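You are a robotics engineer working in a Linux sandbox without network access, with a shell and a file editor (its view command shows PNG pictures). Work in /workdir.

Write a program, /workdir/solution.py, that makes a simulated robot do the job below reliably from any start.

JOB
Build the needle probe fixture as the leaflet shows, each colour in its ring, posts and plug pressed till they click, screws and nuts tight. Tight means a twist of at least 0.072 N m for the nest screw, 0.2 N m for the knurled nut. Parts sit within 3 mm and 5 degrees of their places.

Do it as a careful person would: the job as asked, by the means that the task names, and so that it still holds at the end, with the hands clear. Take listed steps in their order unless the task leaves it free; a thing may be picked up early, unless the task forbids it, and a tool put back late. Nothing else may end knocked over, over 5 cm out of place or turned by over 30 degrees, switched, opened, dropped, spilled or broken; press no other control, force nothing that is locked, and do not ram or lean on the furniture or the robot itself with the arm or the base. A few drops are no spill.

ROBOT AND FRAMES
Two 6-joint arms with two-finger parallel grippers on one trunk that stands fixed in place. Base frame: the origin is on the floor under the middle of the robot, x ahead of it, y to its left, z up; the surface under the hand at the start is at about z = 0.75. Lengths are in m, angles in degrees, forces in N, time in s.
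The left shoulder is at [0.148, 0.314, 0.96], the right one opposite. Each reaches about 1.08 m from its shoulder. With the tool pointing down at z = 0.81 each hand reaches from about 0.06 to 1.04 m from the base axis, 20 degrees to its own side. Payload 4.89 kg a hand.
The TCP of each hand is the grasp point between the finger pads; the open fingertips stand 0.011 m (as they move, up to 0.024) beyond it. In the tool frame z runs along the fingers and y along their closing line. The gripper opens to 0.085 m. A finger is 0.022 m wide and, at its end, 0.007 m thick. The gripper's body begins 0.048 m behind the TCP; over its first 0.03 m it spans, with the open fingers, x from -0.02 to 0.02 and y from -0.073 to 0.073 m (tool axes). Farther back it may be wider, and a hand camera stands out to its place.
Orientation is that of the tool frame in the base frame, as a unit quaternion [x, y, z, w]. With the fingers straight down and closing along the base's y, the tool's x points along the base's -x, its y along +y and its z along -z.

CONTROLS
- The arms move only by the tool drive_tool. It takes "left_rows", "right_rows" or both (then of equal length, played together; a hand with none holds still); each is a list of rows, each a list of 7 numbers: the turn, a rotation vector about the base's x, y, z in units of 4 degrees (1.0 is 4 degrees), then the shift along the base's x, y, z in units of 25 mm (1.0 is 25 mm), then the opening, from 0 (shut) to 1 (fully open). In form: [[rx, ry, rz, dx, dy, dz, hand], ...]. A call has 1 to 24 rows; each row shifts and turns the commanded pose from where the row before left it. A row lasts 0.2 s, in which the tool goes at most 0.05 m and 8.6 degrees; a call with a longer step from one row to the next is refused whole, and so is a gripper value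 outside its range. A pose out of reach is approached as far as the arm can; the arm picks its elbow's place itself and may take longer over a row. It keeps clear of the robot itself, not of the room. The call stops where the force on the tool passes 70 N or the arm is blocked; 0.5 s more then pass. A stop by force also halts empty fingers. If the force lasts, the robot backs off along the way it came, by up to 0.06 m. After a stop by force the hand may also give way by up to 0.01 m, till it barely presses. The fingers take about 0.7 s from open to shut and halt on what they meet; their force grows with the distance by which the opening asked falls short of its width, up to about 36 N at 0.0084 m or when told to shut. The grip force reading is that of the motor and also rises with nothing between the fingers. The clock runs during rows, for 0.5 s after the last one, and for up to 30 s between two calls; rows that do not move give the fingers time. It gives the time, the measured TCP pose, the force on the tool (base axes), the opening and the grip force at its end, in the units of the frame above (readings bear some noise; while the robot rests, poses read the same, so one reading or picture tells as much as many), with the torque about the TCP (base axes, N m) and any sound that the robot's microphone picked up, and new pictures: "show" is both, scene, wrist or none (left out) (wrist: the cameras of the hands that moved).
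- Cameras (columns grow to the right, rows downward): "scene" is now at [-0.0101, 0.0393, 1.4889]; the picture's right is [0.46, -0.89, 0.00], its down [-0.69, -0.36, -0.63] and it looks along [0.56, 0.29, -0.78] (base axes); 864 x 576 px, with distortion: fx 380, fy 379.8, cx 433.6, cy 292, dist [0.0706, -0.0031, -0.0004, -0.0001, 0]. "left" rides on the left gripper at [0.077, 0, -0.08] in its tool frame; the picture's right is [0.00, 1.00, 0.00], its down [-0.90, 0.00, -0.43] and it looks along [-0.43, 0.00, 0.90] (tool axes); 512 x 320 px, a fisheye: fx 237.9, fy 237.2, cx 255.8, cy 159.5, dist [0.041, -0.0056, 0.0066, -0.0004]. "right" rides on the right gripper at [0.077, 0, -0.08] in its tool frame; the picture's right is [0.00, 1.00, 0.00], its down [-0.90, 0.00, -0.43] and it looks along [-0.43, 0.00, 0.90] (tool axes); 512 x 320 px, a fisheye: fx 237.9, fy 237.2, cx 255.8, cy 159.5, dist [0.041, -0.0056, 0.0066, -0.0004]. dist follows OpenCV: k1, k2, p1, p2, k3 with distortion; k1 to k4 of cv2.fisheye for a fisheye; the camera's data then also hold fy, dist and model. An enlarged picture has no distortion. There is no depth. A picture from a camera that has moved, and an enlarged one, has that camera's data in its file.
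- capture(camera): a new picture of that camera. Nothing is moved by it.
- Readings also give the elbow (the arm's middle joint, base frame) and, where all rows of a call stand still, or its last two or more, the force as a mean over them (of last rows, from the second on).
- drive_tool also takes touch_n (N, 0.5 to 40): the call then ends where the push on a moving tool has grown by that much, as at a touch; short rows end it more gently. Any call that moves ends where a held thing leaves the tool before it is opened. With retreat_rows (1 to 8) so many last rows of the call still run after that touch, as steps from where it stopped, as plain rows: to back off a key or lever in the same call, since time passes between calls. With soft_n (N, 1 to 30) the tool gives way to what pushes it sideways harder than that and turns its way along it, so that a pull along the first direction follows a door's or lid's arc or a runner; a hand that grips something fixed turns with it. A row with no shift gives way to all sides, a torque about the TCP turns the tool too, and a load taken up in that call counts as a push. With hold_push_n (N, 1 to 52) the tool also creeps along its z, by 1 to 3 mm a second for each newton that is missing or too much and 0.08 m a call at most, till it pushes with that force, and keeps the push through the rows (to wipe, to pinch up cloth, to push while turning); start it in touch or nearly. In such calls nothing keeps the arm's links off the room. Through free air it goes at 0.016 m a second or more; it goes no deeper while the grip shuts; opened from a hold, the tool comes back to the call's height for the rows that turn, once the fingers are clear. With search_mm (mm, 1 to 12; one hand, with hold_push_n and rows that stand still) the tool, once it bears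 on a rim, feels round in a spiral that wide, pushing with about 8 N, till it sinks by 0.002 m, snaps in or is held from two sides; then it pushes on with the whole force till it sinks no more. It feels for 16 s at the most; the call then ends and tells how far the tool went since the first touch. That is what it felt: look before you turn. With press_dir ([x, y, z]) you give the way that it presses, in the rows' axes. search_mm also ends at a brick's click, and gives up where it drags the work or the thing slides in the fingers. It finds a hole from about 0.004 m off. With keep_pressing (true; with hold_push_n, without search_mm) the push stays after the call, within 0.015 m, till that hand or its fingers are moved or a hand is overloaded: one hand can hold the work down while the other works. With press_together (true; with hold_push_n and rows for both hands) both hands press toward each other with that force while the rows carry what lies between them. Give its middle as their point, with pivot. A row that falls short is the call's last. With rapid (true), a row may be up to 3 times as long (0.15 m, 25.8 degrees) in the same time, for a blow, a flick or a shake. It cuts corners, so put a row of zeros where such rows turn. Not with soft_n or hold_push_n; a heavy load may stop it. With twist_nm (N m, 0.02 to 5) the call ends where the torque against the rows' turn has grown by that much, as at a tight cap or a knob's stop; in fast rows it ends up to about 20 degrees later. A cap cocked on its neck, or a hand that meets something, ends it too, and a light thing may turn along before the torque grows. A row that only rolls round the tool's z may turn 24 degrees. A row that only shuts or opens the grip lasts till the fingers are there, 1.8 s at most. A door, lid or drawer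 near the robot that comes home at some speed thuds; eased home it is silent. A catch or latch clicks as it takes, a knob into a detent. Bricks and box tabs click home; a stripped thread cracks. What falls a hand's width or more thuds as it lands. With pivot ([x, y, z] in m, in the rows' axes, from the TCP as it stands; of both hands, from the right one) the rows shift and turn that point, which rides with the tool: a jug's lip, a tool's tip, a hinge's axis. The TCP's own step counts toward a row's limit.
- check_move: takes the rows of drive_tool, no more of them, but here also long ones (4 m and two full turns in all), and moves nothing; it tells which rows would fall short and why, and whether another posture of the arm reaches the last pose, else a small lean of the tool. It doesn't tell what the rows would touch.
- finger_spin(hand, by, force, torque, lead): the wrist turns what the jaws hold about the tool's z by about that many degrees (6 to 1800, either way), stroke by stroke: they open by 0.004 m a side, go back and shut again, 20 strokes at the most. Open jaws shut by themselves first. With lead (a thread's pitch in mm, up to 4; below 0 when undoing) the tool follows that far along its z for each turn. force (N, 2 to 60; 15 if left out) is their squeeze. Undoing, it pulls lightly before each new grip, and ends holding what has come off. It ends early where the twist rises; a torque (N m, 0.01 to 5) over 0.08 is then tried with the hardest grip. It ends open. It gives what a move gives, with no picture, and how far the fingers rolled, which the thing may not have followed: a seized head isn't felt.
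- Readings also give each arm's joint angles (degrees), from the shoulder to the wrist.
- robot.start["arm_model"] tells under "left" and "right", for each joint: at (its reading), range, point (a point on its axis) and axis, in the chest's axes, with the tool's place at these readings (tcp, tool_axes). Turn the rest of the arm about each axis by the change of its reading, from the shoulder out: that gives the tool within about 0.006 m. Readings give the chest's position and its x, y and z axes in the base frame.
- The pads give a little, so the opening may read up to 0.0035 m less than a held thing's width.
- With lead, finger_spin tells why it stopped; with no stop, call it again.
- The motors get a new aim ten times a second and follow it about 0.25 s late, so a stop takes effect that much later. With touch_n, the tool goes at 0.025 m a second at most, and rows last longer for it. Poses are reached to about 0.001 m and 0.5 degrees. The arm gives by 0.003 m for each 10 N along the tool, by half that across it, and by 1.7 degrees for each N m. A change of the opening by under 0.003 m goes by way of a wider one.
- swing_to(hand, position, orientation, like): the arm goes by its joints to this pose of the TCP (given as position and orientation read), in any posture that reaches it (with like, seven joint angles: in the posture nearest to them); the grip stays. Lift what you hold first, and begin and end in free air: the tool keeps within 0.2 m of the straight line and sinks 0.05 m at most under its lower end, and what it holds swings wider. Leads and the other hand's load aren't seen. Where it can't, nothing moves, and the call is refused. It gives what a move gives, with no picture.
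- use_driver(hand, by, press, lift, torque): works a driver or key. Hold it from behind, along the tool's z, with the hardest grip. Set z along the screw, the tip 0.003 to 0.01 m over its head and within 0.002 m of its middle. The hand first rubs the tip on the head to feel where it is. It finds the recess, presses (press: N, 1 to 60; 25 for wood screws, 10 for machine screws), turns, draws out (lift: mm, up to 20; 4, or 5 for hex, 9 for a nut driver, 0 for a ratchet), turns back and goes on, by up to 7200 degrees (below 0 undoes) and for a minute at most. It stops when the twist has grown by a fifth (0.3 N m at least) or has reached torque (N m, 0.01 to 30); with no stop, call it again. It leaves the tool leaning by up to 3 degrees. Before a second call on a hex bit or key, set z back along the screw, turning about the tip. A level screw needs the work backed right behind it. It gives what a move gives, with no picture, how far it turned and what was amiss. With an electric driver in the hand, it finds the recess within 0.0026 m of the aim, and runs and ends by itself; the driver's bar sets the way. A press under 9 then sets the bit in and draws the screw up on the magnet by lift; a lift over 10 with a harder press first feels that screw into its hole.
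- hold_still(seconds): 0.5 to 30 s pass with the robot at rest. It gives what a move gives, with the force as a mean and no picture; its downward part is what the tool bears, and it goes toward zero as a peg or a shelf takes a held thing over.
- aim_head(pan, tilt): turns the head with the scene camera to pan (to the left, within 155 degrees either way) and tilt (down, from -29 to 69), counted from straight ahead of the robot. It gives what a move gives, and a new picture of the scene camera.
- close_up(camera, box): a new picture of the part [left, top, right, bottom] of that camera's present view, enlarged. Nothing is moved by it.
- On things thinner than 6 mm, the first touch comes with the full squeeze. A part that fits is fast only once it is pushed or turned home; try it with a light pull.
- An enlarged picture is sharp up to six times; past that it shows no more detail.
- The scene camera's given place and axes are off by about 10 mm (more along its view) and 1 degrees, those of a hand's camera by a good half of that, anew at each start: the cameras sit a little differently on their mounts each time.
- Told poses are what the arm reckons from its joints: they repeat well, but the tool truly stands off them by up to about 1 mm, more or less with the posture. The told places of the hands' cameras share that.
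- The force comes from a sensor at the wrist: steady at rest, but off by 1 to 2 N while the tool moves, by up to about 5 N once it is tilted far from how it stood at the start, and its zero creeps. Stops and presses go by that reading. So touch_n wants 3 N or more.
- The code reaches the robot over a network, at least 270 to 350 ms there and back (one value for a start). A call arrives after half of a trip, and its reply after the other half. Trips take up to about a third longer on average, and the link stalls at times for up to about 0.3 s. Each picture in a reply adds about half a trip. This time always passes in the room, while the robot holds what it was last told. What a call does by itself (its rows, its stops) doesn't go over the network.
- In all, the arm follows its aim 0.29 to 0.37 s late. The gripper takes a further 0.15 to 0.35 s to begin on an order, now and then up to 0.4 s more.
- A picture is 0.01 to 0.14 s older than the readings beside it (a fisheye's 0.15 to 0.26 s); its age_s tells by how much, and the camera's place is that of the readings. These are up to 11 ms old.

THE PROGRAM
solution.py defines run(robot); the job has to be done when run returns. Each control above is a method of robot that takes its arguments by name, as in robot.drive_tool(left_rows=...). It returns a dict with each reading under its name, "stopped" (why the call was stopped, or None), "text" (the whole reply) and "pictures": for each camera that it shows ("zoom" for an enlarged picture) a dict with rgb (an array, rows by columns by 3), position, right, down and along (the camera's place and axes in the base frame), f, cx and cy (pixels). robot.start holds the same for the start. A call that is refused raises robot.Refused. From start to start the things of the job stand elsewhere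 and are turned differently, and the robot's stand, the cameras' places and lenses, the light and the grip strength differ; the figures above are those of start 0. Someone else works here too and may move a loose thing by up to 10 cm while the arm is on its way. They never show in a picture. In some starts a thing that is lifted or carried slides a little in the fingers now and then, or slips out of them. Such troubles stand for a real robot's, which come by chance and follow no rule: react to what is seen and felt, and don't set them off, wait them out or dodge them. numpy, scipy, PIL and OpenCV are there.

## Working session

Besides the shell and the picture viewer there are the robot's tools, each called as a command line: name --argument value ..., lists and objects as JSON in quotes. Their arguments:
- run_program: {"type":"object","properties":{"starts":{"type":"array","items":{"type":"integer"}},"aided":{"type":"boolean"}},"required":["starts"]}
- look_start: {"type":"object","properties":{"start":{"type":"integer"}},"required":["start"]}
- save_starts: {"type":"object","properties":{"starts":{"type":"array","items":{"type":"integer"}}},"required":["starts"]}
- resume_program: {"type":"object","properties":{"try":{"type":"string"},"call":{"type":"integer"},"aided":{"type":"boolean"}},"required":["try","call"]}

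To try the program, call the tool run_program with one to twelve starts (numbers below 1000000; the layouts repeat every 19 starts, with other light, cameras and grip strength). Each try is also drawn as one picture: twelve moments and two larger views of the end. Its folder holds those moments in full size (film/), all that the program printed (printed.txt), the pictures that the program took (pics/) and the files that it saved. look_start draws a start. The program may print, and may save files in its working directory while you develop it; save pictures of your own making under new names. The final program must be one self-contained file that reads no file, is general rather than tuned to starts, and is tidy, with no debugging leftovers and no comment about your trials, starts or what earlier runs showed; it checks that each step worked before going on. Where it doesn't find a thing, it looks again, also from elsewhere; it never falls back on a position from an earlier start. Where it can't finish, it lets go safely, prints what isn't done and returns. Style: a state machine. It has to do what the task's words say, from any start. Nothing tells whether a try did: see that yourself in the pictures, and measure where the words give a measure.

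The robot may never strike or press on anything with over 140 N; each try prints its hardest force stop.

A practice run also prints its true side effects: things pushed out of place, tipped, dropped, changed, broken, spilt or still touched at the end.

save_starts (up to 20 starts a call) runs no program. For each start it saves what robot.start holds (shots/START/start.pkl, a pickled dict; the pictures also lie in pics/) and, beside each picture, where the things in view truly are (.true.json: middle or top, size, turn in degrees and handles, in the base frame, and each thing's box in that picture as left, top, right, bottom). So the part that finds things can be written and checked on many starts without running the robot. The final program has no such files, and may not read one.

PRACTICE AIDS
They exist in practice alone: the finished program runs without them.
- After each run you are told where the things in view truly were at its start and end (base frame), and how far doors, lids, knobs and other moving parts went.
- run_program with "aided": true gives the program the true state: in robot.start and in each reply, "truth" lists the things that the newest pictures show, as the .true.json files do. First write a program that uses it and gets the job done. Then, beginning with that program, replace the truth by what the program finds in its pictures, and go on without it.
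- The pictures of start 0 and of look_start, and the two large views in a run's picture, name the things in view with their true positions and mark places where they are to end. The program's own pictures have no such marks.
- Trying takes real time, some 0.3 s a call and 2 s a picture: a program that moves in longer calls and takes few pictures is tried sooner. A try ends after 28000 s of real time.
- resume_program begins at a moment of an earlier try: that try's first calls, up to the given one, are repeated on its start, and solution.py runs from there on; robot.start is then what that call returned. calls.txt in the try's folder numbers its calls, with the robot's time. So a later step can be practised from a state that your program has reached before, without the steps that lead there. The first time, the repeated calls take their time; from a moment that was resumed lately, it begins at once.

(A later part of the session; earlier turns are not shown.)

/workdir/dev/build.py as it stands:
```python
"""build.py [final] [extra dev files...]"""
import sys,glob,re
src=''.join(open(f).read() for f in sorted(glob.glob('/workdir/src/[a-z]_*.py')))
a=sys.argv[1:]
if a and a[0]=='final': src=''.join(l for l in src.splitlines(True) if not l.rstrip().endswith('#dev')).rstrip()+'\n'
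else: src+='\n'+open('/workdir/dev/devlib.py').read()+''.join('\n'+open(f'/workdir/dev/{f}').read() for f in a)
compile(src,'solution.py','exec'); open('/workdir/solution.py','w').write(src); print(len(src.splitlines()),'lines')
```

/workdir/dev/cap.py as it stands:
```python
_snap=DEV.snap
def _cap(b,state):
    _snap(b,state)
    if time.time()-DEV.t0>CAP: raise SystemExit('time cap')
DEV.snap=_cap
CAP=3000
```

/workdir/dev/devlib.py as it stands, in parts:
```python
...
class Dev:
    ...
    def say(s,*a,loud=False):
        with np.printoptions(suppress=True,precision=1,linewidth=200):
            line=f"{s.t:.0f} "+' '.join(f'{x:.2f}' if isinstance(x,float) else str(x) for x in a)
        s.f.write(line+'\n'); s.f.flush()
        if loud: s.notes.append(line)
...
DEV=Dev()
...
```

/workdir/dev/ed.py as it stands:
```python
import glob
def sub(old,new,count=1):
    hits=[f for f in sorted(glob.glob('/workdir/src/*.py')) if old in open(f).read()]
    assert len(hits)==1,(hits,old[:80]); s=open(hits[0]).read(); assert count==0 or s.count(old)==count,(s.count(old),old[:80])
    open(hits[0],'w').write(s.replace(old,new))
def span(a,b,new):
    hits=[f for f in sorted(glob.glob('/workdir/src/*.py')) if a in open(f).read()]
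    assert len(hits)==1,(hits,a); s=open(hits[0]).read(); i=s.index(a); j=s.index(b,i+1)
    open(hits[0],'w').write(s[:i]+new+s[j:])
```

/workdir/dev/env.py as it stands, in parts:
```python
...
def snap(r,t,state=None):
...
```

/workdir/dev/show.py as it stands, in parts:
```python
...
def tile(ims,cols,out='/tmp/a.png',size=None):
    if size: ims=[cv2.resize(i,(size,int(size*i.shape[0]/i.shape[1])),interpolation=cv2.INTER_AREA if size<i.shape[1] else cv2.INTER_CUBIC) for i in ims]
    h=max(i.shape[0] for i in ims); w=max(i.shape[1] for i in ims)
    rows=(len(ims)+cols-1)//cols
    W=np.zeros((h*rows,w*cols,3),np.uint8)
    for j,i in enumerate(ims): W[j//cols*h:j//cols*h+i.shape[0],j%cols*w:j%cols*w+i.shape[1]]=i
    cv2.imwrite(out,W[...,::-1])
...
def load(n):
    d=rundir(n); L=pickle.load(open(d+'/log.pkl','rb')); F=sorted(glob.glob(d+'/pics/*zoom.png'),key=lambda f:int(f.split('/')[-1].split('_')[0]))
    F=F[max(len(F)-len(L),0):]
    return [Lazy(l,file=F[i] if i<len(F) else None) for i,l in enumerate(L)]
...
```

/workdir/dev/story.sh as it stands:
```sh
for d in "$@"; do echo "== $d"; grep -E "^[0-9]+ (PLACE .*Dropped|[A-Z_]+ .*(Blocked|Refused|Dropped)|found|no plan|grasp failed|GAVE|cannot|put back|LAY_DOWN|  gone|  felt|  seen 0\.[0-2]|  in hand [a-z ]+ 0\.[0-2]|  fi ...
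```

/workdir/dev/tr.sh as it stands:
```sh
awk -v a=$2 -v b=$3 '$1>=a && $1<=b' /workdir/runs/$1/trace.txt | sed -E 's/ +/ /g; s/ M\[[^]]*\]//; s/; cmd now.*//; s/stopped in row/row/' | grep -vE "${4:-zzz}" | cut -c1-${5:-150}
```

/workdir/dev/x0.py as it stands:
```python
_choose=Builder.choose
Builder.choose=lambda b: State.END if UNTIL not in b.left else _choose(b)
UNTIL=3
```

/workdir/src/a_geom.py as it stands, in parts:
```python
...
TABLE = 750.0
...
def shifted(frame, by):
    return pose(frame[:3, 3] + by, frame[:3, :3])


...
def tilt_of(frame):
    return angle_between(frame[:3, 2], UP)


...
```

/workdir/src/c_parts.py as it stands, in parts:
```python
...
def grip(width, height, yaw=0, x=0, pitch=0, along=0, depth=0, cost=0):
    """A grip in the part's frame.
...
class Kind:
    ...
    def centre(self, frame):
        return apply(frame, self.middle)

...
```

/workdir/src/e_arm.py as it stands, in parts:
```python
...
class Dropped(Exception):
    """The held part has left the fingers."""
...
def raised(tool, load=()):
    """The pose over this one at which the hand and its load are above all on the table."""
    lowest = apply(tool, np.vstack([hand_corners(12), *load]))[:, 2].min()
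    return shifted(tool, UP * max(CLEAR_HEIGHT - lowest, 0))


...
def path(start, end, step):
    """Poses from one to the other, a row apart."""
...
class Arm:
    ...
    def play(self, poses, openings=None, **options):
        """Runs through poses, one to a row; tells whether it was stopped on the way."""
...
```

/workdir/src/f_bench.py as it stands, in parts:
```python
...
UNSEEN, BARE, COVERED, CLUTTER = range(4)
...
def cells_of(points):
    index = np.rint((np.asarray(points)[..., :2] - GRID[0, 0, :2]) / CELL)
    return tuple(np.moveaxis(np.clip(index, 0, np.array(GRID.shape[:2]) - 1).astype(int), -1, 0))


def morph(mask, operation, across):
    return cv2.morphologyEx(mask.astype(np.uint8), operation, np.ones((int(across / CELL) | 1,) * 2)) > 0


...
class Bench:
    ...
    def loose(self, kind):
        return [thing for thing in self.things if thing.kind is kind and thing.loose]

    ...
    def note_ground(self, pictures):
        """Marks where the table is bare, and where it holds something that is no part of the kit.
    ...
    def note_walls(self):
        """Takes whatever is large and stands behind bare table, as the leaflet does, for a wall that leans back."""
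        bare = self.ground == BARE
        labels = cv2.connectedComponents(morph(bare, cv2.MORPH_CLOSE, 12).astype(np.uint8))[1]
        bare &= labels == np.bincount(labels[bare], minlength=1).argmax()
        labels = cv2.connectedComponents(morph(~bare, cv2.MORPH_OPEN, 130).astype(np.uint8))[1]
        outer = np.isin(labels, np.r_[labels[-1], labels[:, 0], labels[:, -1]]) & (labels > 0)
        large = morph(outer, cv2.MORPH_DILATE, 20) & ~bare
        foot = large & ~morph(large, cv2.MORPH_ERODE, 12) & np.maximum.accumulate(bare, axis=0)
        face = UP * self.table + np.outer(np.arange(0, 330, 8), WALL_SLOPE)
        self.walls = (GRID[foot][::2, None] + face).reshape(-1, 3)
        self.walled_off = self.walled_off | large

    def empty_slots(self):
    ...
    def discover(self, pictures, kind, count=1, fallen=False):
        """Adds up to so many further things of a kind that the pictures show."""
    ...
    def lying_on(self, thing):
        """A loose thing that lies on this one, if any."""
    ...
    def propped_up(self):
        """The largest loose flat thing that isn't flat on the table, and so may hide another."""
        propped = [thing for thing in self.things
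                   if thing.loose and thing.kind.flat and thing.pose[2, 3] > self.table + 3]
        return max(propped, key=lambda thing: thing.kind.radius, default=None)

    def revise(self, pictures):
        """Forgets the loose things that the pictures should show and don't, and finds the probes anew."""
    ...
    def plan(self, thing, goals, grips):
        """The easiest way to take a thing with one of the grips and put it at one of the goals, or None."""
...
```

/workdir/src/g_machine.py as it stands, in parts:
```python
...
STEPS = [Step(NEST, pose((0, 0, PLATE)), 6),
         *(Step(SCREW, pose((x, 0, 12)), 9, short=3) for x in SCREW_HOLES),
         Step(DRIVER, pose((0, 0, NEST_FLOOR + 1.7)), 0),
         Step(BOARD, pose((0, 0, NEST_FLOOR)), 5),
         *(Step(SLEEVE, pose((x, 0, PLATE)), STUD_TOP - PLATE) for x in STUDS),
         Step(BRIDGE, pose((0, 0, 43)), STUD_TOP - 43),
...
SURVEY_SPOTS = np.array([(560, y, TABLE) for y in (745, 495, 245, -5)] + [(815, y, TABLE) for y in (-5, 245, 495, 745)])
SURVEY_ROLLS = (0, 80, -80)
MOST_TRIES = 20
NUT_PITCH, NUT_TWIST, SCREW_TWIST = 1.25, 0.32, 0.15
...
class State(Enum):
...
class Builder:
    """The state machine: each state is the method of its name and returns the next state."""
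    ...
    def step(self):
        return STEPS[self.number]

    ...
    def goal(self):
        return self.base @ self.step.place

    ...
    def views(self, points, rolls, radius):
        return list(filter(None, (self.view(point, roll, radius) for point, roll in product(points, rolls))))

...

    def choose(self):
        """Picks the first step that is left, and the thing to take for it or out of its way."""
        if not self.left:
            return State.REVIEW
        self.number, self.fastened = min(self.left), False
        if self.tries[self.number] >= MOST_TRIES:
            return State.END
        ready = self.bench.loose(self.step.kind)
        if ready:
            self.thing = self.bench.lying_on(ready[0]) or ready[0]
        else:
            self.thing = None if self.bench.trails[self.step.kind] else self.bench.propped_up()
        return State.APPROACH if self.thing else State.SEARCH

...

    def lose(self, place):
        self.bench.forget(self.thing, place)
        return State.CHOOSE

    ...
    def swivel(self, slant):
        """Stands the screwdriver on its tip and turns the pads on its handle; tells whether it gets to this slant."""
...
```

run_program --starts '[309,314,319,322]' --aided true

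```text
start 309: the program ran to its end; ended at 2120 s after 688 calls; force stops 0; side effects: none; picture: runs/036_start309/film.png
truly, at the start (base frame, m): board nest middle [0.639, 0.62, 0.756], turned -156.0 degrees; target board middle [0.626, 0.501, 0.758], turned -161.0 degrees; probe bridge middle [0.757, 0.64, 0.765], turned -13.0 degrees; red needle probe middle [0.756, 0.188, 0.783], turned -90.0 degrees; yellow needle probe middle [0.714, 0.152, 0.783], turned -90.0 degrees; green needle probe middle [0.756, 0.116, 0.783], turned -90.0 degrees; white needle probe middle [0.714, 0.224, 0.783], turned -90.0 degrees; black needle probe middle [0.714, 0.116, 0.783], turned -90.0 degrees; green needle probe middle [0.756, 0.224, 0.783], turned -90.0 degrees; red needle probe middle [0.714, 0.188, 0.783], turned -90.0 degrees; yellow needle probe middle [0.756, 0.152, 0.783], turned -90.0 degrees; spacer sleeve middle [0.867, 0.518, 0.765], turned -162.0 degrees; spacer sleeve middle [0.572, 0.397, 0.765], turned -139.0 degrees; knurled nut middle [0.758, 0.027, 0.757], turned -118.0 degrees; knurled nut middle [0.572, 0.145, 0.757], turned 151.0 degrees; red binding post middle [0.802, 0.056, 0.765], turned 48.0 degrees
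truly, at the end (base frame, m): board nest middle [0.78, 0.4, 0.769], turned 90.0 degrees; target board middle [0.781, 0.4, 0.779], turned -90.0 degrees; probe bridge middle [0.78, 0.4, 0.799], turned -90.0 degrees; red needle probe middle [0.796, 0.387, 0.8], turned 150.0 degrees; yellow needle probe middle [0.764, 0.412, 0.8], turned -45.0 degrees; green needle probe middle [0.764, 0.387, 0.8], turned -152.0 degrees; white needle probe middle [0.538, 0.347, 0.756], turned 0.0 degrees; black needle probe middle [0.796, 0.439, 0.8], turned -133.0 degrees; green needle probe middle [0.796, 0.413, 0.8], turned 150.0 degrees; red needle probe middle [0.764, 0.439, 0.8], turned 113.0 degrees; yellow needle probe middle [0.796, 0.361, 0.8], turned -165.0 degrees; spacer sleeve middle [0.78, 0.485, 0.778], turned -163.0 degrees; spacer sleeve middle [0.78, 0.315, 0.778], turned -115.0 degrees; knurled nut middle [0.78, 0.315, 0.819], turned -44.0 degrees; knurled nut middle [0.78, 0.485, 0.819], turned 150.0 degrees; red binding post middle [0.802, 0.056, 0.765], turned 48.0 degrees
Not done: fit the white probe, fit the plug, fit the black post, fit the red post
sim 2120 real 3157 cpu 1130

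start 314: the program ran to its end; ended at 2049 s after 654 calls; force stops 0; side effects: none; picture: runs/036_start314/film.png
truly, at the start (base frame, m): board nest middle [0.479, 0.412, 0.756], turned 141.0 degrees; target board middle [0.52, 0.515, 0.758], turned -148.0 degrees; probe bridge middle [0.804, 0.661, 0.764], turned 24.0 degrees; red needle probe middle [0.643, 0.166, 0.783], turned -89.0 degrees; yellow needle probe middle [0.602, 0.129, 0.783], turned -89.0 degrees; green needle probe middle [0.644, 0.094, 0.783], turned -89.0 degrees; white needle probe middle [0.6, 0.201, 0.783], turned -89.0 degrees; black needle probe middle [0.602, 0.093, 0.783], turned -89.0 degrees; green needle probe middle [0.642, 0.202, 0.783], turned -89.0 degrees; red needle probe middle [0.601, 0.165, 0.783], turned -89.0 degrees; yellow needle probe middle [0.644, 0.13, 0.783], turned -89.0 degrees; spacer sleeve middle [0.816, 0.32, 0.765], turned 138.0 degrees; spacer sleeve middle [0.775, 0.346, 0.765], turned -151.0 degrees; nest screw middle [0.543, 0.263, 0.758], turned -20.0 degrees; knurled nut middle [0.764, -0.007, 0.757], turned -173.0 degrees; knurled nut middle [0.568, 0.014, 0.757], turned -147.0 degrees
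truly, at the end (base frame, m): board nest middle [0.68, 0.35, 0.769], turned 90.0 degrees; target board middle [0.681, 0.35, 0.779], turned -90.0 degrees; probe bridge middle [0.679, 0.35, 0.799], turned -90.0 degrees; red needle probe middle [0.695, 0.336, 0.8], turned -120.0 degrees; yellow needle probe middle [0.663, 0.363, 0.8], turned -90.0 degrees; green needle probe middle [0.692, 0.284, 0.811], turned -45.0 degrees; white needle probe middle [0.601, 0.202, 0.783], turned -89.0 degrees; black needle probe middle [0.695, 0.389, 0.8], turned -45.0 degrees; green needle probe middle [0.695, 0.362, 0.8], turned -121.0 degrees; red needle probe middle [0.372, 0.112, 0.756], turned -142.0 degrees; yellow needle probe middle [0.695, 0.311, 0.8], turned -165.0 degrees; spacer sleeve middle [0.68, 0.265, 0.778], turned -45.0 degrees; spacer sleeve middle [0.681, 0.435, 0.778], turned -151.0 degrees; nest screw middle [0.68, 0.294, 0.77], turned -127.0 degrees; knurled nut middle [0.68, 0.435, 0.819], turned -179.0 degrees; knurled nut middle [0.679, 0.265, 0.819], turned -142.0 degrees
Not done: fit the green probe, fit the white probe, fit the plug, fit the black post, fit the red post
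sim 2049 real 3015 cpu 1016

start 319: the program ran to its end; ended at 2057 s after 638 calls; force stops 0; side effects: none; picture: runs/036_start319/film.png
truly, at the start (base frame, m): board nest middle [0.588, 0.573, 0.756], turned -105.0 degrees; target board middle [0.658, 0.796, 0.758], turned 57.0 degrees; probe bridge middle [0.455, 0.579, 0.756], turned -99.0 degrees; red needle probe middle [0.669, 0.165, 0.783], turned -91.0 degrees; yellow needle probe middle [0.626, 0.13, 0.783], turned -91.0 degrees; green needle probe middle [0.667, 0.093, 0.783], turned -91.0 degrees; white needle probe middle [0.628, 0.202, 0.783], turned -91.0 degrees; black needle probe middle [0.625, 0.094, 0.783], turned -91.0 degrees; green needle probe middle [0.67, 0.201, 0.783], turned -91.0 degrees; red needle probe middle [0.627, 0.166, 0.783], turned -91.0 degrees; yellow needle probe middle [0.668, 0.129, 0.783], turned -91.0 degrees; spacer sleeve middle [0.485, 0.351, 0.765], turned 58.0 degrees; spacer sleeve middle [0.823, 0.497, 0.765], turned -17.0 degrees; nest screw middle [0.466, 0.083, 0.758], turned 27.0 degrees; knurled nut middle [0.747, -0.048, 0.757], turned -83.0 degrees; knurled nut middle [0.477, -0.083, 0.757], turned -159.0 degrees
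truly, at the end (base frame, m): board nest middle [0.68, 0.35, 0.769], turned 90.0 degrees; target board middle [0.681, 0.35, 0.779], turned -90.0 degrees; probe bridge middle [0.68, 0.35, 0.799], turned -90.0 degrees; red needle probe middle [0.696, 0.337, 0.8], turned 150.0 degrees; yellow needle probe middle [0.664, 0.363, 0.8], turned -135.0 degrees; green needle probe middle [0.664, 0.337, 0.8], turned 62.0 degrees; white needle probe middle [0.646, 0.244, 0.766], turned -178.0 degrees; black needle probe middle [0.697, 0.389, 0.8], turned -135.0 degrees; green needle probe middle [0.697, 0.363, 0.8], turned 150.0 degrees; red needle probe middle [0.664, 0.389, 0.8], turned -14.0 degrees; yellow needle probe middle [0.696, 0.31, 0.8], turned -165.0 degrees; spacer sleeve middle [0.68, 0.265, 0.778], turned 37.0 degrees; spacer sleeve middle [0.681, 0.434, 0.778], turned -16.0 degrees; nest screw middle [0.68, 0.294, 0.77], turned 23.0 degrees; knurled nut middle [0.68, 0.435, 0.819], turned -90.0 degrees; knurled nut middle [0.68, 0.265, 0.819], turned 90.0 degrees
Not done: fit the white probe, fit the plug, fit the black post, fit the red post
sim 2057 real 3024 cpu 1090

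start 322: the program ran to its end; ended at 2145 s after 653 calls; force stops 0; side effects: none; picture: runs/036_start322/film.png
truly, at the start (base frame, m): board nest middle [0.464, 0.456, 0.756], turned -38.0 degrees; target board middle [0.446, 0.582, 0.758], turned -21.0 degrees; probe bridge middle [0.797, 0.657, 0.764], turned 163.0 degrees; red needle probe middle [0.653, 0.17, 0.783], turned -89.0 degrees; yellow needle probe middle [0.612, 0.133, 0.783], turned -89.0 degrees; green needle probe middle [0.654, 0.098, 0.783], turned -89.0 degrees; white needle probe middle [0.61, 0.205, 0.783], turned -89.0 degrees; black needle probe middle [0.612, 0.097, 0.783], turned -89.0 degrees; green needle probe middle [0.652, 0.206, 0.783], turned -89.0 degrees; red needle probe middle [0.611, 0.169, 0.783], turned -89.0 degrees; yellow needle probe middle [0.654, 0.134, 0.783], turned -89.0 degrees; spacer sleeve middle [0.837, 0.361, 0.765], turned -25.0 degrees; spacer sleeve middle [0.712, 0.794, 0.765], turned 23.0 degrees; knurled nut middle [0.595, -0.028, 0.757], turned 180.0 degrees; knurled nut middle [0.489, 0.016, 0.757], turned 12.0 degrees; red binding post middle [0.711, -0.002, 0.765], turned 65.0 degrees
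truly, at the end (base frame, m): board nest middle [0.68, 0.349, 0.769], turned 89.0 degrees; target board middle [0.681, 0.349, 0.779], turned -91.0 degrees; probe bridge middle [0.68, 0.349, 0.799], turned -90.0 degrees; red needle probe middle [0.696, 0.336, 0.8], turned 30.0 degrees; yellow needle probe middle [0.664, 0.362, 0.8], turned -45.0 degrees; green needle probe middle [0.664, 0.336, 0.8], turned 69.0 degrees; white needle probe middle [0.62, 0.252, 0.769], turned -2.0 degrees; black needle probe middle [0.696, 0.388, 0.8], turned -45.0 degrees; green needle probe middle [0.696, 0.362, 0.8], turned 30.0 degrees; red needle probe middle [0.664, 0.388, 0.8], turned -47.0 degrees; yellow needle probe middle [0.696, 0.31, 0.8], turned -165.0 degrees; spacer sleeve middle [0.681, 0.435, 0.778], turned -25.0 degrees; spacer sleeve middle [0.68, 0.264, 0.778], turned -43.0 degrees; knurled nut middle [0.68, 0.265, 0.819], turned 180.0 degrees; knurled nut middle [0.68, 0.435, 0.819], turned -2.0 degrees; red binding post middle [0.711, -0.002, 0.765], turned 65.0 degrees
Not done: fit the white probe, fit the plug, fit the black post, fit the red post
sim 2144 real 3025 cpu 995
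```

```bash
cd /workdir/dev; bash story.sh 036_start309 036_start314 036_start319 036_start322
```

```text
== 036_start309
234 screw DROP [790 302 878];335 found screw 2 [828 173 766 ] 69.10;497 board DROP [763 412 870];566 found board 1 [659 476 753] 0.35;673 sleeve DROP [780 316 881 ];756 found sleeve 1 [684 355 767] 0.00;919 nut DROP [777 280 869];1107 found nut 3 [761 68 761 ] 0.00;1208 green probe DROP [797 414 907];1362 red probe DROP [765 440 907];1446 found red probe 1 [635 363 757] 90.11;1611 found green probe 1 [717 252 757] 90.50;1677 LAY_DOWN 16 green probe;1756 found green probe 1 [557 285 757] 89.58;1851 white probe DROP [763 362 906];1936 found white probe 1 [747 283 757] 89.64;2010 LAY_DOWN 17 white probe;2086 found white probe 1 [538 332 757] 90.29;
== 036_start314
123 nest DROP [680 350 866];210 found nest 1 [602 373 770] 13.93;328 screw DROP [661 289 878];389 found screw 1 [584 280 753] 78.24;618 sleeve DROP [680 265 880];704 found sleeve 1 [862 205 759 ] 89.09;776 LAY_DOWN 6 sleeve;851 found sleeve 1 [523 284 758] 89.94;1025 nut DROP [680 265 870 ];1100 found nut 1 [621 136 796] 0.00;1203 green probe DROP [696 363 906];1332 felt 1.22;1358 red probe DROP [663 390 907];1890 GAVE UP 14 red probe;1998 found green probe 1 [702 296 810] 90.91;
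== 036_start319
202 screw DROP [557 173 879];241 found screw 1 [465 95 754] 77.98;399 sleeve DROP [681 264 881];482 found sleeve 1 [555 318 766] 0.27;554 bridge DROP [679 349 866];694 found bridge 1 [617 391 778] 9.60;823 nut DROP [607 139 869];880 found nut 1 [ 492 -111 762] 89.40;998 green probe DROP [690 308 907];1131 red probe DROP [664 388 907];1212 found red probe 1 [631 259 770] 94.42;1292 LAY_DOWN 14 red probe;1368 found red probe 1 [525 315 756] 90.96;1529 found green probe 1 [669 226 756] 89.73;1582 LAY_DOWN 16 green probe;1658 found green probe 1 [520 300 756] 89.66;1750 white probe DROP [664 310 906];1836 found white probe 1 [638 228 758] 106.33;1911 GRASP white probe Dropped() [652 236 801];1979 found white probe 1 [644 228 759] 108.68;2041 LAY_DOWN 17 white probe;2041 put back white probe;
== 036_start322
200 screw DROP [601 213 878];241 found screw 1 [540 163 754] 80.50;440 sleeve DROP [679 265 880];524 found sleeve 1 [705 225 763] 111.91;582 GRASP sleeve Dropped() [707 226 806];668 found sleeve 1 [705 225 759] 89.07;734 LAY_DOWN 6 sleeve;812 found sleeve 1 [524 301 759] 91.62;912 bridge DROP [719 454 868];974 found bridge 1 [768 577 765] 1.96;1107 nut DROP [646 154 869];1169 found nut 1 [595 -28 759] 0.00;1270 green probe DROP [697 361 907];1424 red probe DROP [656 352 907];1585 found red probe 2 [612 168 798] 0.00;1727 found green probe 1 [683 301 810] 89.64;1860 LAY_DOWN 16 green probe;1936 found green probe 1 [526 348 756] 89.07;2024 white probe DROP [663 310 907];2110 found white probe 1 [620 267 768] 90.34;
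```

```bash
cd /workdir/dev; cat > t4.py <<'EOF'
from env import *
for r,name,a,b in (('36_322','red needle',1400,1600),('36_322','nut',1000,1180),('36_314','red needle',1340,1900)):
  L=load(r); last=None
  for i,l in enumerate(L):
    if a<l['t']<b and l['truth']:
        x=[np.round(np.array(t['centre'])*1000).tolist() for t in l['truth'] if name in t['name']]
        if x!=last: print(r,i,round(l['t']),l['tag'],x)
        last=x
EOF
python3 t4.py; bash tr.sh 036_start314 1358 1890 "pic|held| \. \[" 220 | head -50
```

```text
36_322 131 1406 CHECK yellow probe [[696.0, 337.0, 800.0], [611.0, 169.0, 783.0]]
36_322 89 1010 APPROACH bridge [[595.0, -28.0, 757.0], [489.0, 16.0, 757.0]]
36_322 94 1070 PLACE nut [[595.0, -28.0, 757.0], [680.0, 434.0, 850.0]]
36_322 96 1083 CHECK nut [[595.0, -28.0, 757.0], [680.0, 435.0, 819.0]]
36_314 144 1343 APPROACH red probe [[695.0, 337.0, 800.0], [601.0, 165.0, 783.0]]
36_314 145 1362 CHECK red probe [[695.0, 337.0, 800.0], [372.0, 112.0, 756.0]]
1358 PLACE red probe Dropped('mine') [663.7 390.5 907.2]
1358 RECOVER 14 red probe
1360 CHECK 14 red probe
1362 check red probe 0.04 [ 0.4 -0.3 3.2 -0.2 -0.4 0. ]
1362 base 0.82 [ 0.1 0. 0. 0. 0. -0. ]
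1364 check red probe 0.03 [-0.2 -0. 5.4 0. 0.3 0. ]
1364 base 0.87 [-0.2 -0.3 0. 0. 0. -0. ]
1370 check red probe 0.02 [ 0.1 -0. 2.5 -0. 0. -0. ]
1370 base 0.85 [0.4 0.2 0. 0. 0. 0. ]
1378 check red probe 0.03 [ 0. 0. -1.7 -0. 0. 0. ]
1378 check failed red probe
1378 CHOOSE 14 red probe
1378 SEARCH 14 red probe
1395 cand red probe [(0.07, 621, 413, 773, 167), (0.07, 632, 406, 775, 149), (0.05, 632, 419, 776, 171), (0.09, 625, 404, 777, 150), (0.06, 622, 415, 772, 150), (0.04, 657, 393, 814, 149), (0.05, 623, 409, 780, 150), (-0
1395 lead [620.7 412.8 772.5]
1441 cand red probe [(0.06, 629, 421, 777, 148), (0.03, 623, 408, 774, 152), (0.01, 622, 417, 774, 151), (0.03, 624, 411, 772, 151), (0.01, 656, 387, 814, 151)]
1441 lead [656.8 393.4 814.3]
1471 cand red probe [(0.15, 688, 332, 838, 178), (-0.05, 659, 389, 817, 147), (-0.08, 691, 351, 835, 125)]
1471 lead [688.3 329. 836.1]
1505 cand red probe [(0.03, 660, 383, 814, 145), (-0.07, 692, 326, 838, 124), (-0.12, 692, 347, 836, 129)]
1505 lead [688.1 356.6 833.8]
1533 cand red probe [(-0.02, 659, 382, 818, 148), (0.03, 659, 390, 821, 153), (-0.07, 691, 351, 838, 123), (-0.07, 689, 356, 837, 148), (-0.12, 691, 351, 838, 178)]
1576 cand red probe [(0.04, 683, -9, 792, 179), (0.11, 616, 408, 774, 142), (0.14, 669, -8, 789, 95), (0.06, 670, -8, 785, 106), (0.1, 673, -9, 792, 136), (0.13, 615, 414, 777, 150), (0.04, 683, -9, 794, 154), (0.08, 668
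1576 lead [683.4 -8.8 792. ]
1624 cand red probe [(0.05, 675, -9, 790, 148), (0.04, 685, -19, 791, 179), (0.03, 686, -17, 792, 142), (0.02, 676, -9, 791, 180), (0.01, 678, -9, 791, 132), (0.02, 685, 2, 792, 179)]
1674 cand red probe [(0.2, 679, -18, 787, 86), (0.23, 370, 114, 759, 122), (0.16, 679, -18, 792, 117), (0.15, 678, -19, 787, 97), (0.16, 677, -20, 792, 180), (0.1, 679, -18, 793, 154), (0.1, 679, -18, 789, 127), (0.12, 6
1674 lead [370.1 113.8 758.9]
1722 cand red probe []
1722 lead [703.9 313.7 839.3]
1739 cand red probe [(0.09, 662, 380, 816, 147), (-0.1, 696, 347, 836, 117), (-0.04, 693, 345, 838, 149), (-0.05, 695, 328, 839, 151), (-0.11, 693, 326, 837, 125)]
1739 lead [707.3 337.4 835.4]
1769 cand red probe [(0.01, 667, 381, 818, 147), (-0.12, 694, 327, 837, 126)]
1809 cand red probe [(0.1, 693, 1, 790, 118), (0.09, 692, 0, 784, 93), (0.11, 631, 422, 773, 145), (0.07, 677, 3, 786, 98), (0.18, 693, 11, 792, 128), (0.06, 678, 2, 787, 177), (0.07, 679, 0, 785, 102), (0.07, 678, 2, 79
1809 lead [693.3 10.7 792.3]
1856 cand red probe [(0.03, 686, -15, 790, 148), (0.04, 686, -16, 789, 180), (0.03, 686, 1, 792, 138), (0.02, 679, -7, 788, 179), (0.01, 686, 2, 789, 125), (0.02, 686, 4, 792, 180)]
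1856 lead [652.8 454.7 819.3]
1890 cand red probe [(-0.04, 658, 399, 817, 145), (0.02, 659, 397, 813, 151)]
1890 GAVE UP 14 red probe
1890 CHOOSE 14 red probe
1890 APPROACH 15 yellow probe
1890 plan 0.42 aside False tool [602.2 129.8 820.7] 1.57 [ 0. -0. 0.] goal 0.06 [ 0. -0. 0.]
```

```bash
cd /workdir/dev; python3 - <<'EOF'
import cv2,glob
f=sorted(glob.glob('/workdir/runs/036_start314/film/*')); print(f)
EOF
ls /workdir/shots | head -30
```

```text
['/workdir/runs/036_start314/film/00_0s.png', '/workdir/runs/036_start314/film/01_48s.png', '/workdir/runs/036_start314/film/02_119s.png', '/workdir/runs/036_start314/film/03_209s.png', '/workdir/runs/036_start314/film/04_310s.png', '/workdir/runs/036_start314/film/05_456s.png', '/workdir/runs/036_start314/film/06_642s.png', '/workdir/runs/036_start314/film/07_933s.png', '/workdir/runs/036_start314/film/08_1286s.png', '/workdir/runs/036_start314/film/09_1505s.png', '/workdir/runs/036_start314/film/10_1800s.png', '/workdir/runs/036_start314/film/11_2049s.png']
0
1
10
11
12
13
14
15
16
17
18
19
2
3
38
4
5
57
6
7
8
9
```

```bash
cd /workdir/dev; awk '$1>=1408 && $1<=1430' ../runs/036_start322/trace.txt | cut -c1-330 | grep -v held; awk '$1>=1092 && $1<=1112' ../runs/036_start322/trace.txt | cut -c1-330| grep -v held; cat ../runs/036_start322/printed.txt | cut -c1-200; grep -h -o "heard: [a-z ,]*" ../runs/03*/trace.txt | sort | uniq -c
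```

```text
1409      . [612.7 167.8 866.4] y-44 l0 w85.3 g0.0 F[0.4, 0.7, -0.1] M[-0.11, 0.06, 0.01] 
1409    pic 132 APPROACH red probe
1409   seen 0.67 [-1.1  1.2  0.   0.   0.  -0. ]
1409 GRASP 14 red probe
1412      . [611.2 169.7 866.6] y-44 l0 w85.3 g0.0 F[0.4, 0.1, -0.3] M[-0.02, 0.05, 0.01] 
1414      . [611.2 169.6 866.4] y-44 l0 w26.7 g0.1 F[0.4, 0.2, -0.2] M[-0.04, 0.06, 0.01] 
1417      . [611.4 169.5 821.5] y-44 l0 w26.7 g0.1 F[0.9, 0.6, 0.2] M[-0.1, 0.12, 0.03] 
1419      . [611.4 169.4 821.6] y-44 l0 w11.9 g28.7 F[0.7, 0.8, 0.2] M[-0.12, 0.09, 0.03] 
1422      . [611.  169.7 907.6] y-44 l0 w11.9 g27.7 F[0.9, 0.5, -0.7] M[-0.09, 0.11, -0.01] 
1422 PLACE 14 red probe
1424      . [656.1 352.  907.8] y-7 l0 w15.9 g0.0 F[0.6, 0.3, -0.4] M[-0.05, 0.06, 0.01] 
1424 PLACE red probe Dropped('mine') [656.1 352.  907.8]
1424 RECOVER 14 red probe
1426      . [656.  351.7 907.6] y-7 l0 w20.8 g0.1 F[0.5, 0.5, -0.6] M[-0.08, 0.06, 0.01] 
1426 CHECK 14 red probe
1428      . [656.  351.7 907.6] y-7 l0 w85.3 g0.1 F[0.6, 0.7, -0.8] M[-0.12, 0.08, 0.01] 
1428    pic 133 CHECK red probe
1428   check red probe 0.04 [-0.1 -0.   2.5 -0.   0.2  0. ]
1428    pic 134 CHECK red probe
1428   base 0.73 [-0.9  0.1  0.   0.   0.  -0. ]
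1093      . [594.3 -28.3 865.7] y-0 l0 w38.3 g0.0 F[0.7, 0.8, -0.1] M[-0.11, 0.1, 0.02] 
1098      . [594.3 -27.7 777.8] y0 l0 w38.3 g0.0 F[0.3, 0.5, 0.1] M[-0.08, 0.04, 0.03] 
1100      . [594.3 -27.7 777.7] y0 l0 w24.0 g21.9 F[0.6, 0.7, 0.3] M[-0.1, 0.08, 0.02] 
1101      . [594.3 -27.7 777.7] y0 l0 w24.0 g27.2 F[0.5, 0.4, -0.1] M[-0.07, 0.06, 0.03] 
1104      . [594.6 -27.8 870.2] y-0 l0 w24.0 g27.8 F[0.8, 0.4, -0.7] M[-0.07, 0.1, 0.01] 
1104 PLACE 9 nut
1107      . [646.7 154.8 869.4] y-0 l0 w28.4 g0.1 F[0.9, 0.4, 0.0] M[-0.06, 0.11, 0.01] heard: thud
1107 PLACE nut Dropped('mine') [646.7 154.8 869.4]
1107 RECOVER 9 nut
1108      . [646.7 154.4 869.4] y-1 l0 w33.2 g0.1 F[0.8, -0.2, -0.2] M[0.01, 0.1, 0.01] 
1108 CHOOSE 9 nut
1108 SEARCH 9 nut
1111      . [584.4  83.2 957.8] y-0 l12 w84.8 g0.0 F[0.5, -0.5, 0.0] M[0.07, 0.07, -0.01] 
1111    pic 98 SEARCH nut
Not done: fit the white probe, fit the plug, fit the black post, fit the red post
sim 2144 real 3025 cpu 995
     12 heard: snap stopped in row 
      9 heard: thud
```

```bash
cd /workdir/runs; for d in 01[4-9]* 02* 03*; do [ -f $d/trace.txt ] || continue; x=$(grep -E "Dropped\(\)" $d/trace.txt | awk '{printf "%s:%s:%s ", $1,$2,$3}'); e=$(tail -1 $d/trace.txt | awk '{print $1}'); [ -n "$x" ] && echo "$d ($e): $x"; done; ls -d 01[4-9]* 02* 03* | wc -l; python3 - <<'EOF'
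import sys; sys.path.insert(0,'/workdir/dev')
from env import *
ims=[]
for r in ('36_314','36_309','32_308','32_312'):
    b=snap(r,200); g=b.bench.ground
    im=np.array([[40,40,40],[220,200,160],[0,120,255],[255,0,0]],np.uint8)[g]; im[b.bench.walled_off]//=2
    im[cells_of(b.bench.walls[b.bench.walls[:,2]<755])]=(0,255,0)
    ims.append(cv2.resize(im[::-1,::-1],None,fx=2,fy=2,interpolation=0))
tile(ims,2)
EOF
```

```text
020_start42 (1449): 108:GRASP:nest 156:PLACE:nest 497:PLACE:nut 
021_start107 (490): 112:PLACE:nest 200:PLACE:screw 248:PLACE:screw 
021_start129 (498): 112:PLACE:nest 242:PLACE:screw 
021_start149 (792): 190:PLACE:screw 304:PLACE:board 425:PLACE:sleeve 627:PLACE:nut 719:PLACE:black 
021_start86 (479): 199:PLACE:screw 
023_start201 (): 1286:LAY_DOWN:red 
023_start243 (): 604:PLACE:sleeve 
023_start275 (): 830:GRASP:black 
026_start306 (3221): 2255:GRASP:sleeve 
026_start307 (2374): 260:PLACE:nest 
029_start306 (760): 244:GRASP:screw 333:GRASP:screw 422:GRASP:screw 511:GRASP:screw 538:TURN_SCREW:screw 556:GRASP:screw 
031_start107 (1406): 408:GRASP:screwdriver 
032_start308 (2612): 200:PLACE:screw 368:PLACE:screw 
032_start312 (2739): 225:PLACE:nest 288:GRASP:screw 1784:PLACE:nut 
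036_start319 (): 1911:GRASP:white 
036_start322 (): 582:GRASP:sleeve 
55
```

View /tmp/a.png

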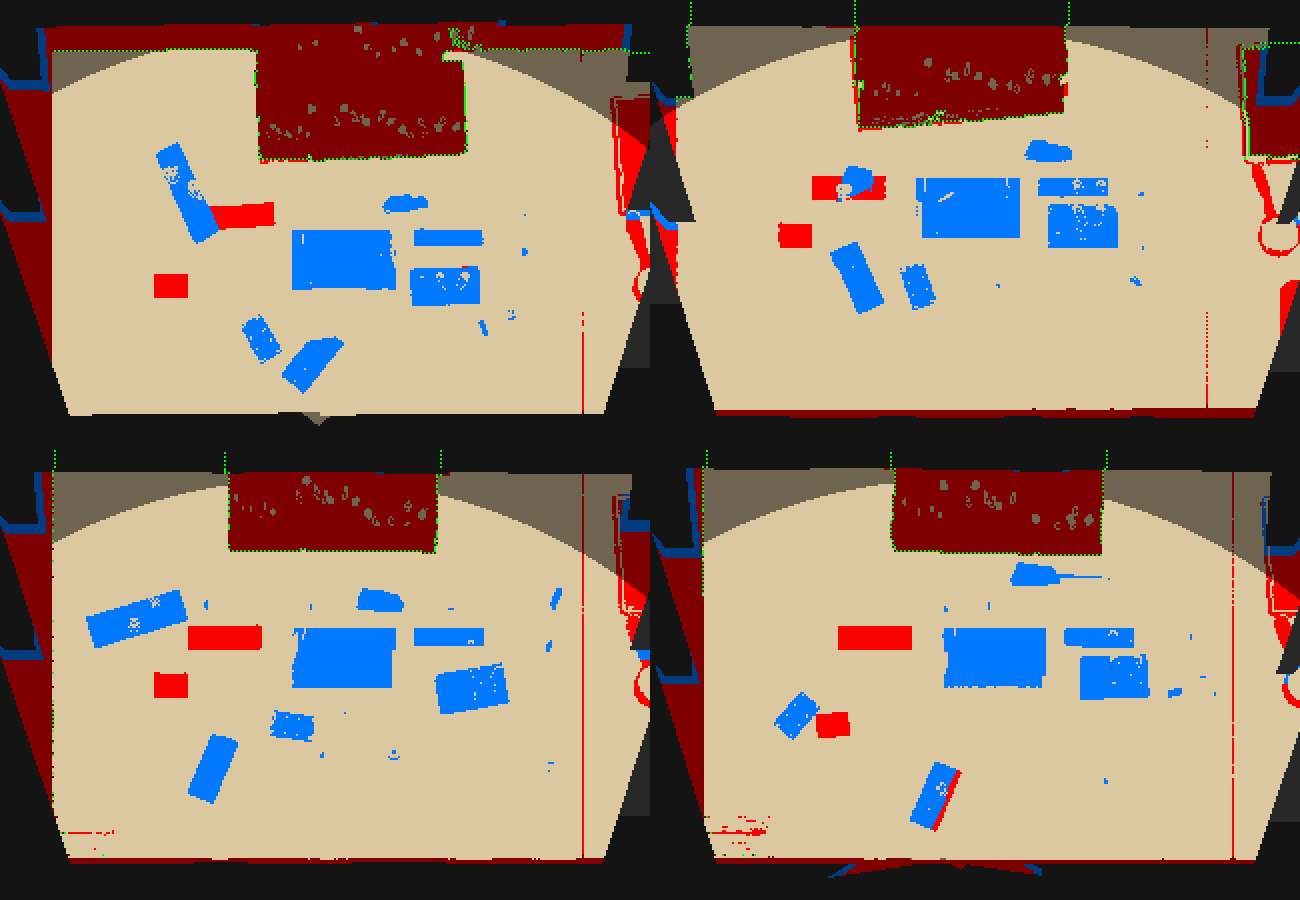

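```bash
cd /workdir/dev; cat > e1.py <<'EOF'
from ed import *
sub('''        foot = large & ~morph(large, cv2.MORPH_ERODE, 12) & np.maximum.accumulate(bare, axis=0)
''','''        behind = np.maximum.accumulate(bare, axis=0)
        foot = large & behind & ~morph(large, cv2.MORPH_ERODE, 12)
''')
sub('''        self.walled_off = self.walled_off | large
''','''        self.walled_off = self.walled_off | large & (behind | (self.ground == CLUTTER))
''')
span('''    def choose(self):''','''    def lose(self, place):''','''    def missing(self):
        """How many more parts of the step's kind are needed than are known."""
        kind = self.step.kind
        return sum(STEPS[number].kind is kind for number in self.left) - len(self.bench.loose(kind))

    def choose(self):
        """Picks the first step that is left, and the thing to take for it or out of its way."""
        if not self.left:
            return State.REVIEW
        self.number, self.thing, self.fastened = min(self.left), None, False
        if self.tries[self.number] >= MOST_TRIES:
            return State.END
        if self.missing() <= 0 or not self.bench.trails[self.step.kind]:
            ready = self.bench.loose(self.step.kind)
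            self.thing = self.bench.lying_on(ready[-1]) or ready[-1] if ready else self.bench.propped_up()
        return State.APPROACH if self.thing else State.SEARCH

    def sweeps(self):
        """Sets of wide pictures: of where a part was last seen, and then, if no other will do, of the whole table."""
        trails = self.bench.trails[self.step.kind]
        while trails:
            yield self.views([np.r_[trails.pop()[:2], self.bench.table + 10]], SURVEY_ROLLS, 140)
        for spots, roll in (*product([SURVEY_SPOTS], SURVEY_ROLLS), *product([FRONT_SPOTS], SURVEY_ROLLS[1:])):
            if not self.bench.loose(self.step.kind):
                yield self.views(spots, [roll], 192)

    def search(self):
        """Follows up the leads of each sweep with a closer look from three sides, till one more part is found."""
        kind, bench, missing = self.step.kind, self.bench, self.missing()
        bench.dead_ends = []
        for pictures in filter(None, self.sweeps()):
            bench.revise(pictures)
            leads = [] if self.missing() < missing else bench.leads(pictures, kind)
            while leads and self.missing() >= missing:
                DEV.say('  lead', leads[0])  #dev
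                bench.discover(self.views(leads[:1], SURVEY_ROLLS, kind.radius + 20), kind, fallen=True)
                bench.dead_ends.append(leads.pop(0))
            bench.note_ground(pictures)
            if self.missing() < missing:
                DEV.say('found', kind.name, len(bench.dead_ends), bench.loose(kind)[-1].centre(), tilt_of(bench.loose(kind)[-1].pose), loud=True)  #dev
                break
        return State.CHOOSE if bench.loose(kind) or bench.propped_up() else State.END

''')
sub('''SURVEY_ROLLS = (0, 80, -80)
''','''FRONT_SPOTS = np.array([(430, y, TABLE) for y in (745, 495, 245, -5)])
SURVEY_ROLLS = (0, 80, -80)
''')
EOF
python3 e1.py; grep -n "self.thing\b" ../src/g_machine.py | grep -v "#dev" | cut -c1-140 | head -60
```

```text
60:        self.thing, self.plan, self.grip = None, None, None
176:        blinded = arm.load_width and self.thing.kind.flat
181:            screens = [(self.thing.kind.shape, arm.tool @ inverse(self.grip.tool))] if arm.load_width else []
213:        self.number, self.thing, self.fastened = min(self.left), None, False
218:            self.thing = self.bench.lying_on(ready[-1]) or ready[-1] if ready else self.bench.propped_up()
219:        return State.APPROACH if self.thing else State.SEARCH
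248:        self.bench.forget(self.thing, place)
253:        thing, bench = self.thing, self.bench
265:        arm, bench, thing = self.arm, self.bench, self.thing
300:            if self.thing.kind is DRIVER and self.driver_home is None:
301:                self.driver_home = self.thing.pose
306:            if self.thing.kind is DRIVER and not self.aside:
308:            return State.TURN_OVER if self.thing.kind.is_upturned(self.thing.pose) else State.PLACE
311:        self.bench.missed_places.append(self.thing.centre())
313:        return self.lose(self.thing.centre())
317:        self.arm.hold(apply(inverse(grip.tool), self.thing.kind.corners))
321:        kind = self.thing.kind
327:        kind, tool = self.thing.kind, self.arm.tool
336:        arm, bench, thing, goal = self.arm, self.bench, self.thing, self.plan.goal
368:        way = self.thing.kind.corners[:, 2].max() / 2 if self.aside else step.entry - step.short
401:        self.bench.trails[self.thing.kind].append(self.thing.centre())
402:        return self.lose(self.thing.kind.centre(self.plan.goal))
408:        foot, pads = min(apply(goal, self.thing.kind.corners), key=lambda corner: corner[2]), apply(arm.aim, (0, 0, 15))
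416:        arm, plan, thing = self.arm, self.plan, self.thing
439:        if self.thing is None or self.thing not in self.bench.things or not self.thing.loose:
441:        if self.thing.kind is self.step.kind is not DRIVER and level_gap(place, self.goal[:, 3]) < 50:
443:        behind = (self.thing.centre() - place) * (1, 1, 0)
510:        thing, home = self.thing, self.driver_home
537:        step, thing = self.step, self.thing
561:        frame = bench.best_hold(NUT.alike(self.thing.pose), grip, arm.opening, bench.solids(self.thing))[1]
586:            self.thing = self.fitted.pop(number)
588:            self.lose(self.thing.centre())
```

```bash
cd /workdir/dev; cat > e1.py <<'EOF'
from ed import *
sub('''        while trails:
''','''        for _ in range(len(trails)):
''')
sub('''        bench.dead_ends = []
        for pictures''','''        bench.dead_ends = []
        self.tries[self.number] += 1
        for pictures''')
sub('MOST_TRIES = 20','MOST_TRIES = 30')
sub('''self.bench.lying_on(ready[-1]) or ready[-1] if ready''','''(self.bench.lying_on(ready[-1]) or ready[-1]) if ready''')
EOF
python3 e1.py
cat > drop2.py <<'EOF'
# practice only: lets go of the nest, the screws and the screwdriver on the way
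def _dropper(orig,count):
    def f(b,done=defaultdict(int)):
        h=int(b.robot.start['left_position'][0]*1e4)+int(b.robot.start['pictures']['scene']['f']*100)
        if done[b.number]<count.get(b.number,0) and not b.aside and time.time()-DEV.t0<LIMIT[b.number]:
            done[b.number]+=1; rng=np.random.default_rng(h+b.number*10+done[b.number]); arm=b.arm
            ends=[arm.aim,raised(b.plan.goal@b.grip.tool,arm.load)]
            ends[1:1]=[shifted(end,(min(b.lane-end[0,3],0),0,0)) for end in ends]
            P=[arm.aim]*2+[raised(s,arm.load) for leg in zip(ends,ends[1:]) for s in path(*leg,34)]; n=int(rng.uniform(0,1)*max(len(P)-4,1))
            P=(P+[P[-1]]*3)[:n+7]; w=arm.width+4; arm.load,arm.load_width=(),None
            arm.play(P,[0]*n+[w]*(len(P)-n)); b.tries[b.number]=0; raise Dropped('mine')
        return orig(b)
    return f
Builder.place=_dropper(Builder.place,{0:1,1:2,2:2})
Builder.carry_driver=_dropper(Builder.carry_driver,{3:3})
LIMIT={0:9999,1:800,2:1400,3:2200}
def _ds(self):
    DEV.say('SW',self.swivel(0),loud=True); self.slack_screws=[]
    return State.PUT_BACK
Builder.drive_screw=_ds
MOST_TRIES=14
EOF
sed -i 's/^CAP=.*/CAP=2700/' cap.py; python3 build.py drop2.py x0.py cap.py
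```

```text
2161 lines
```

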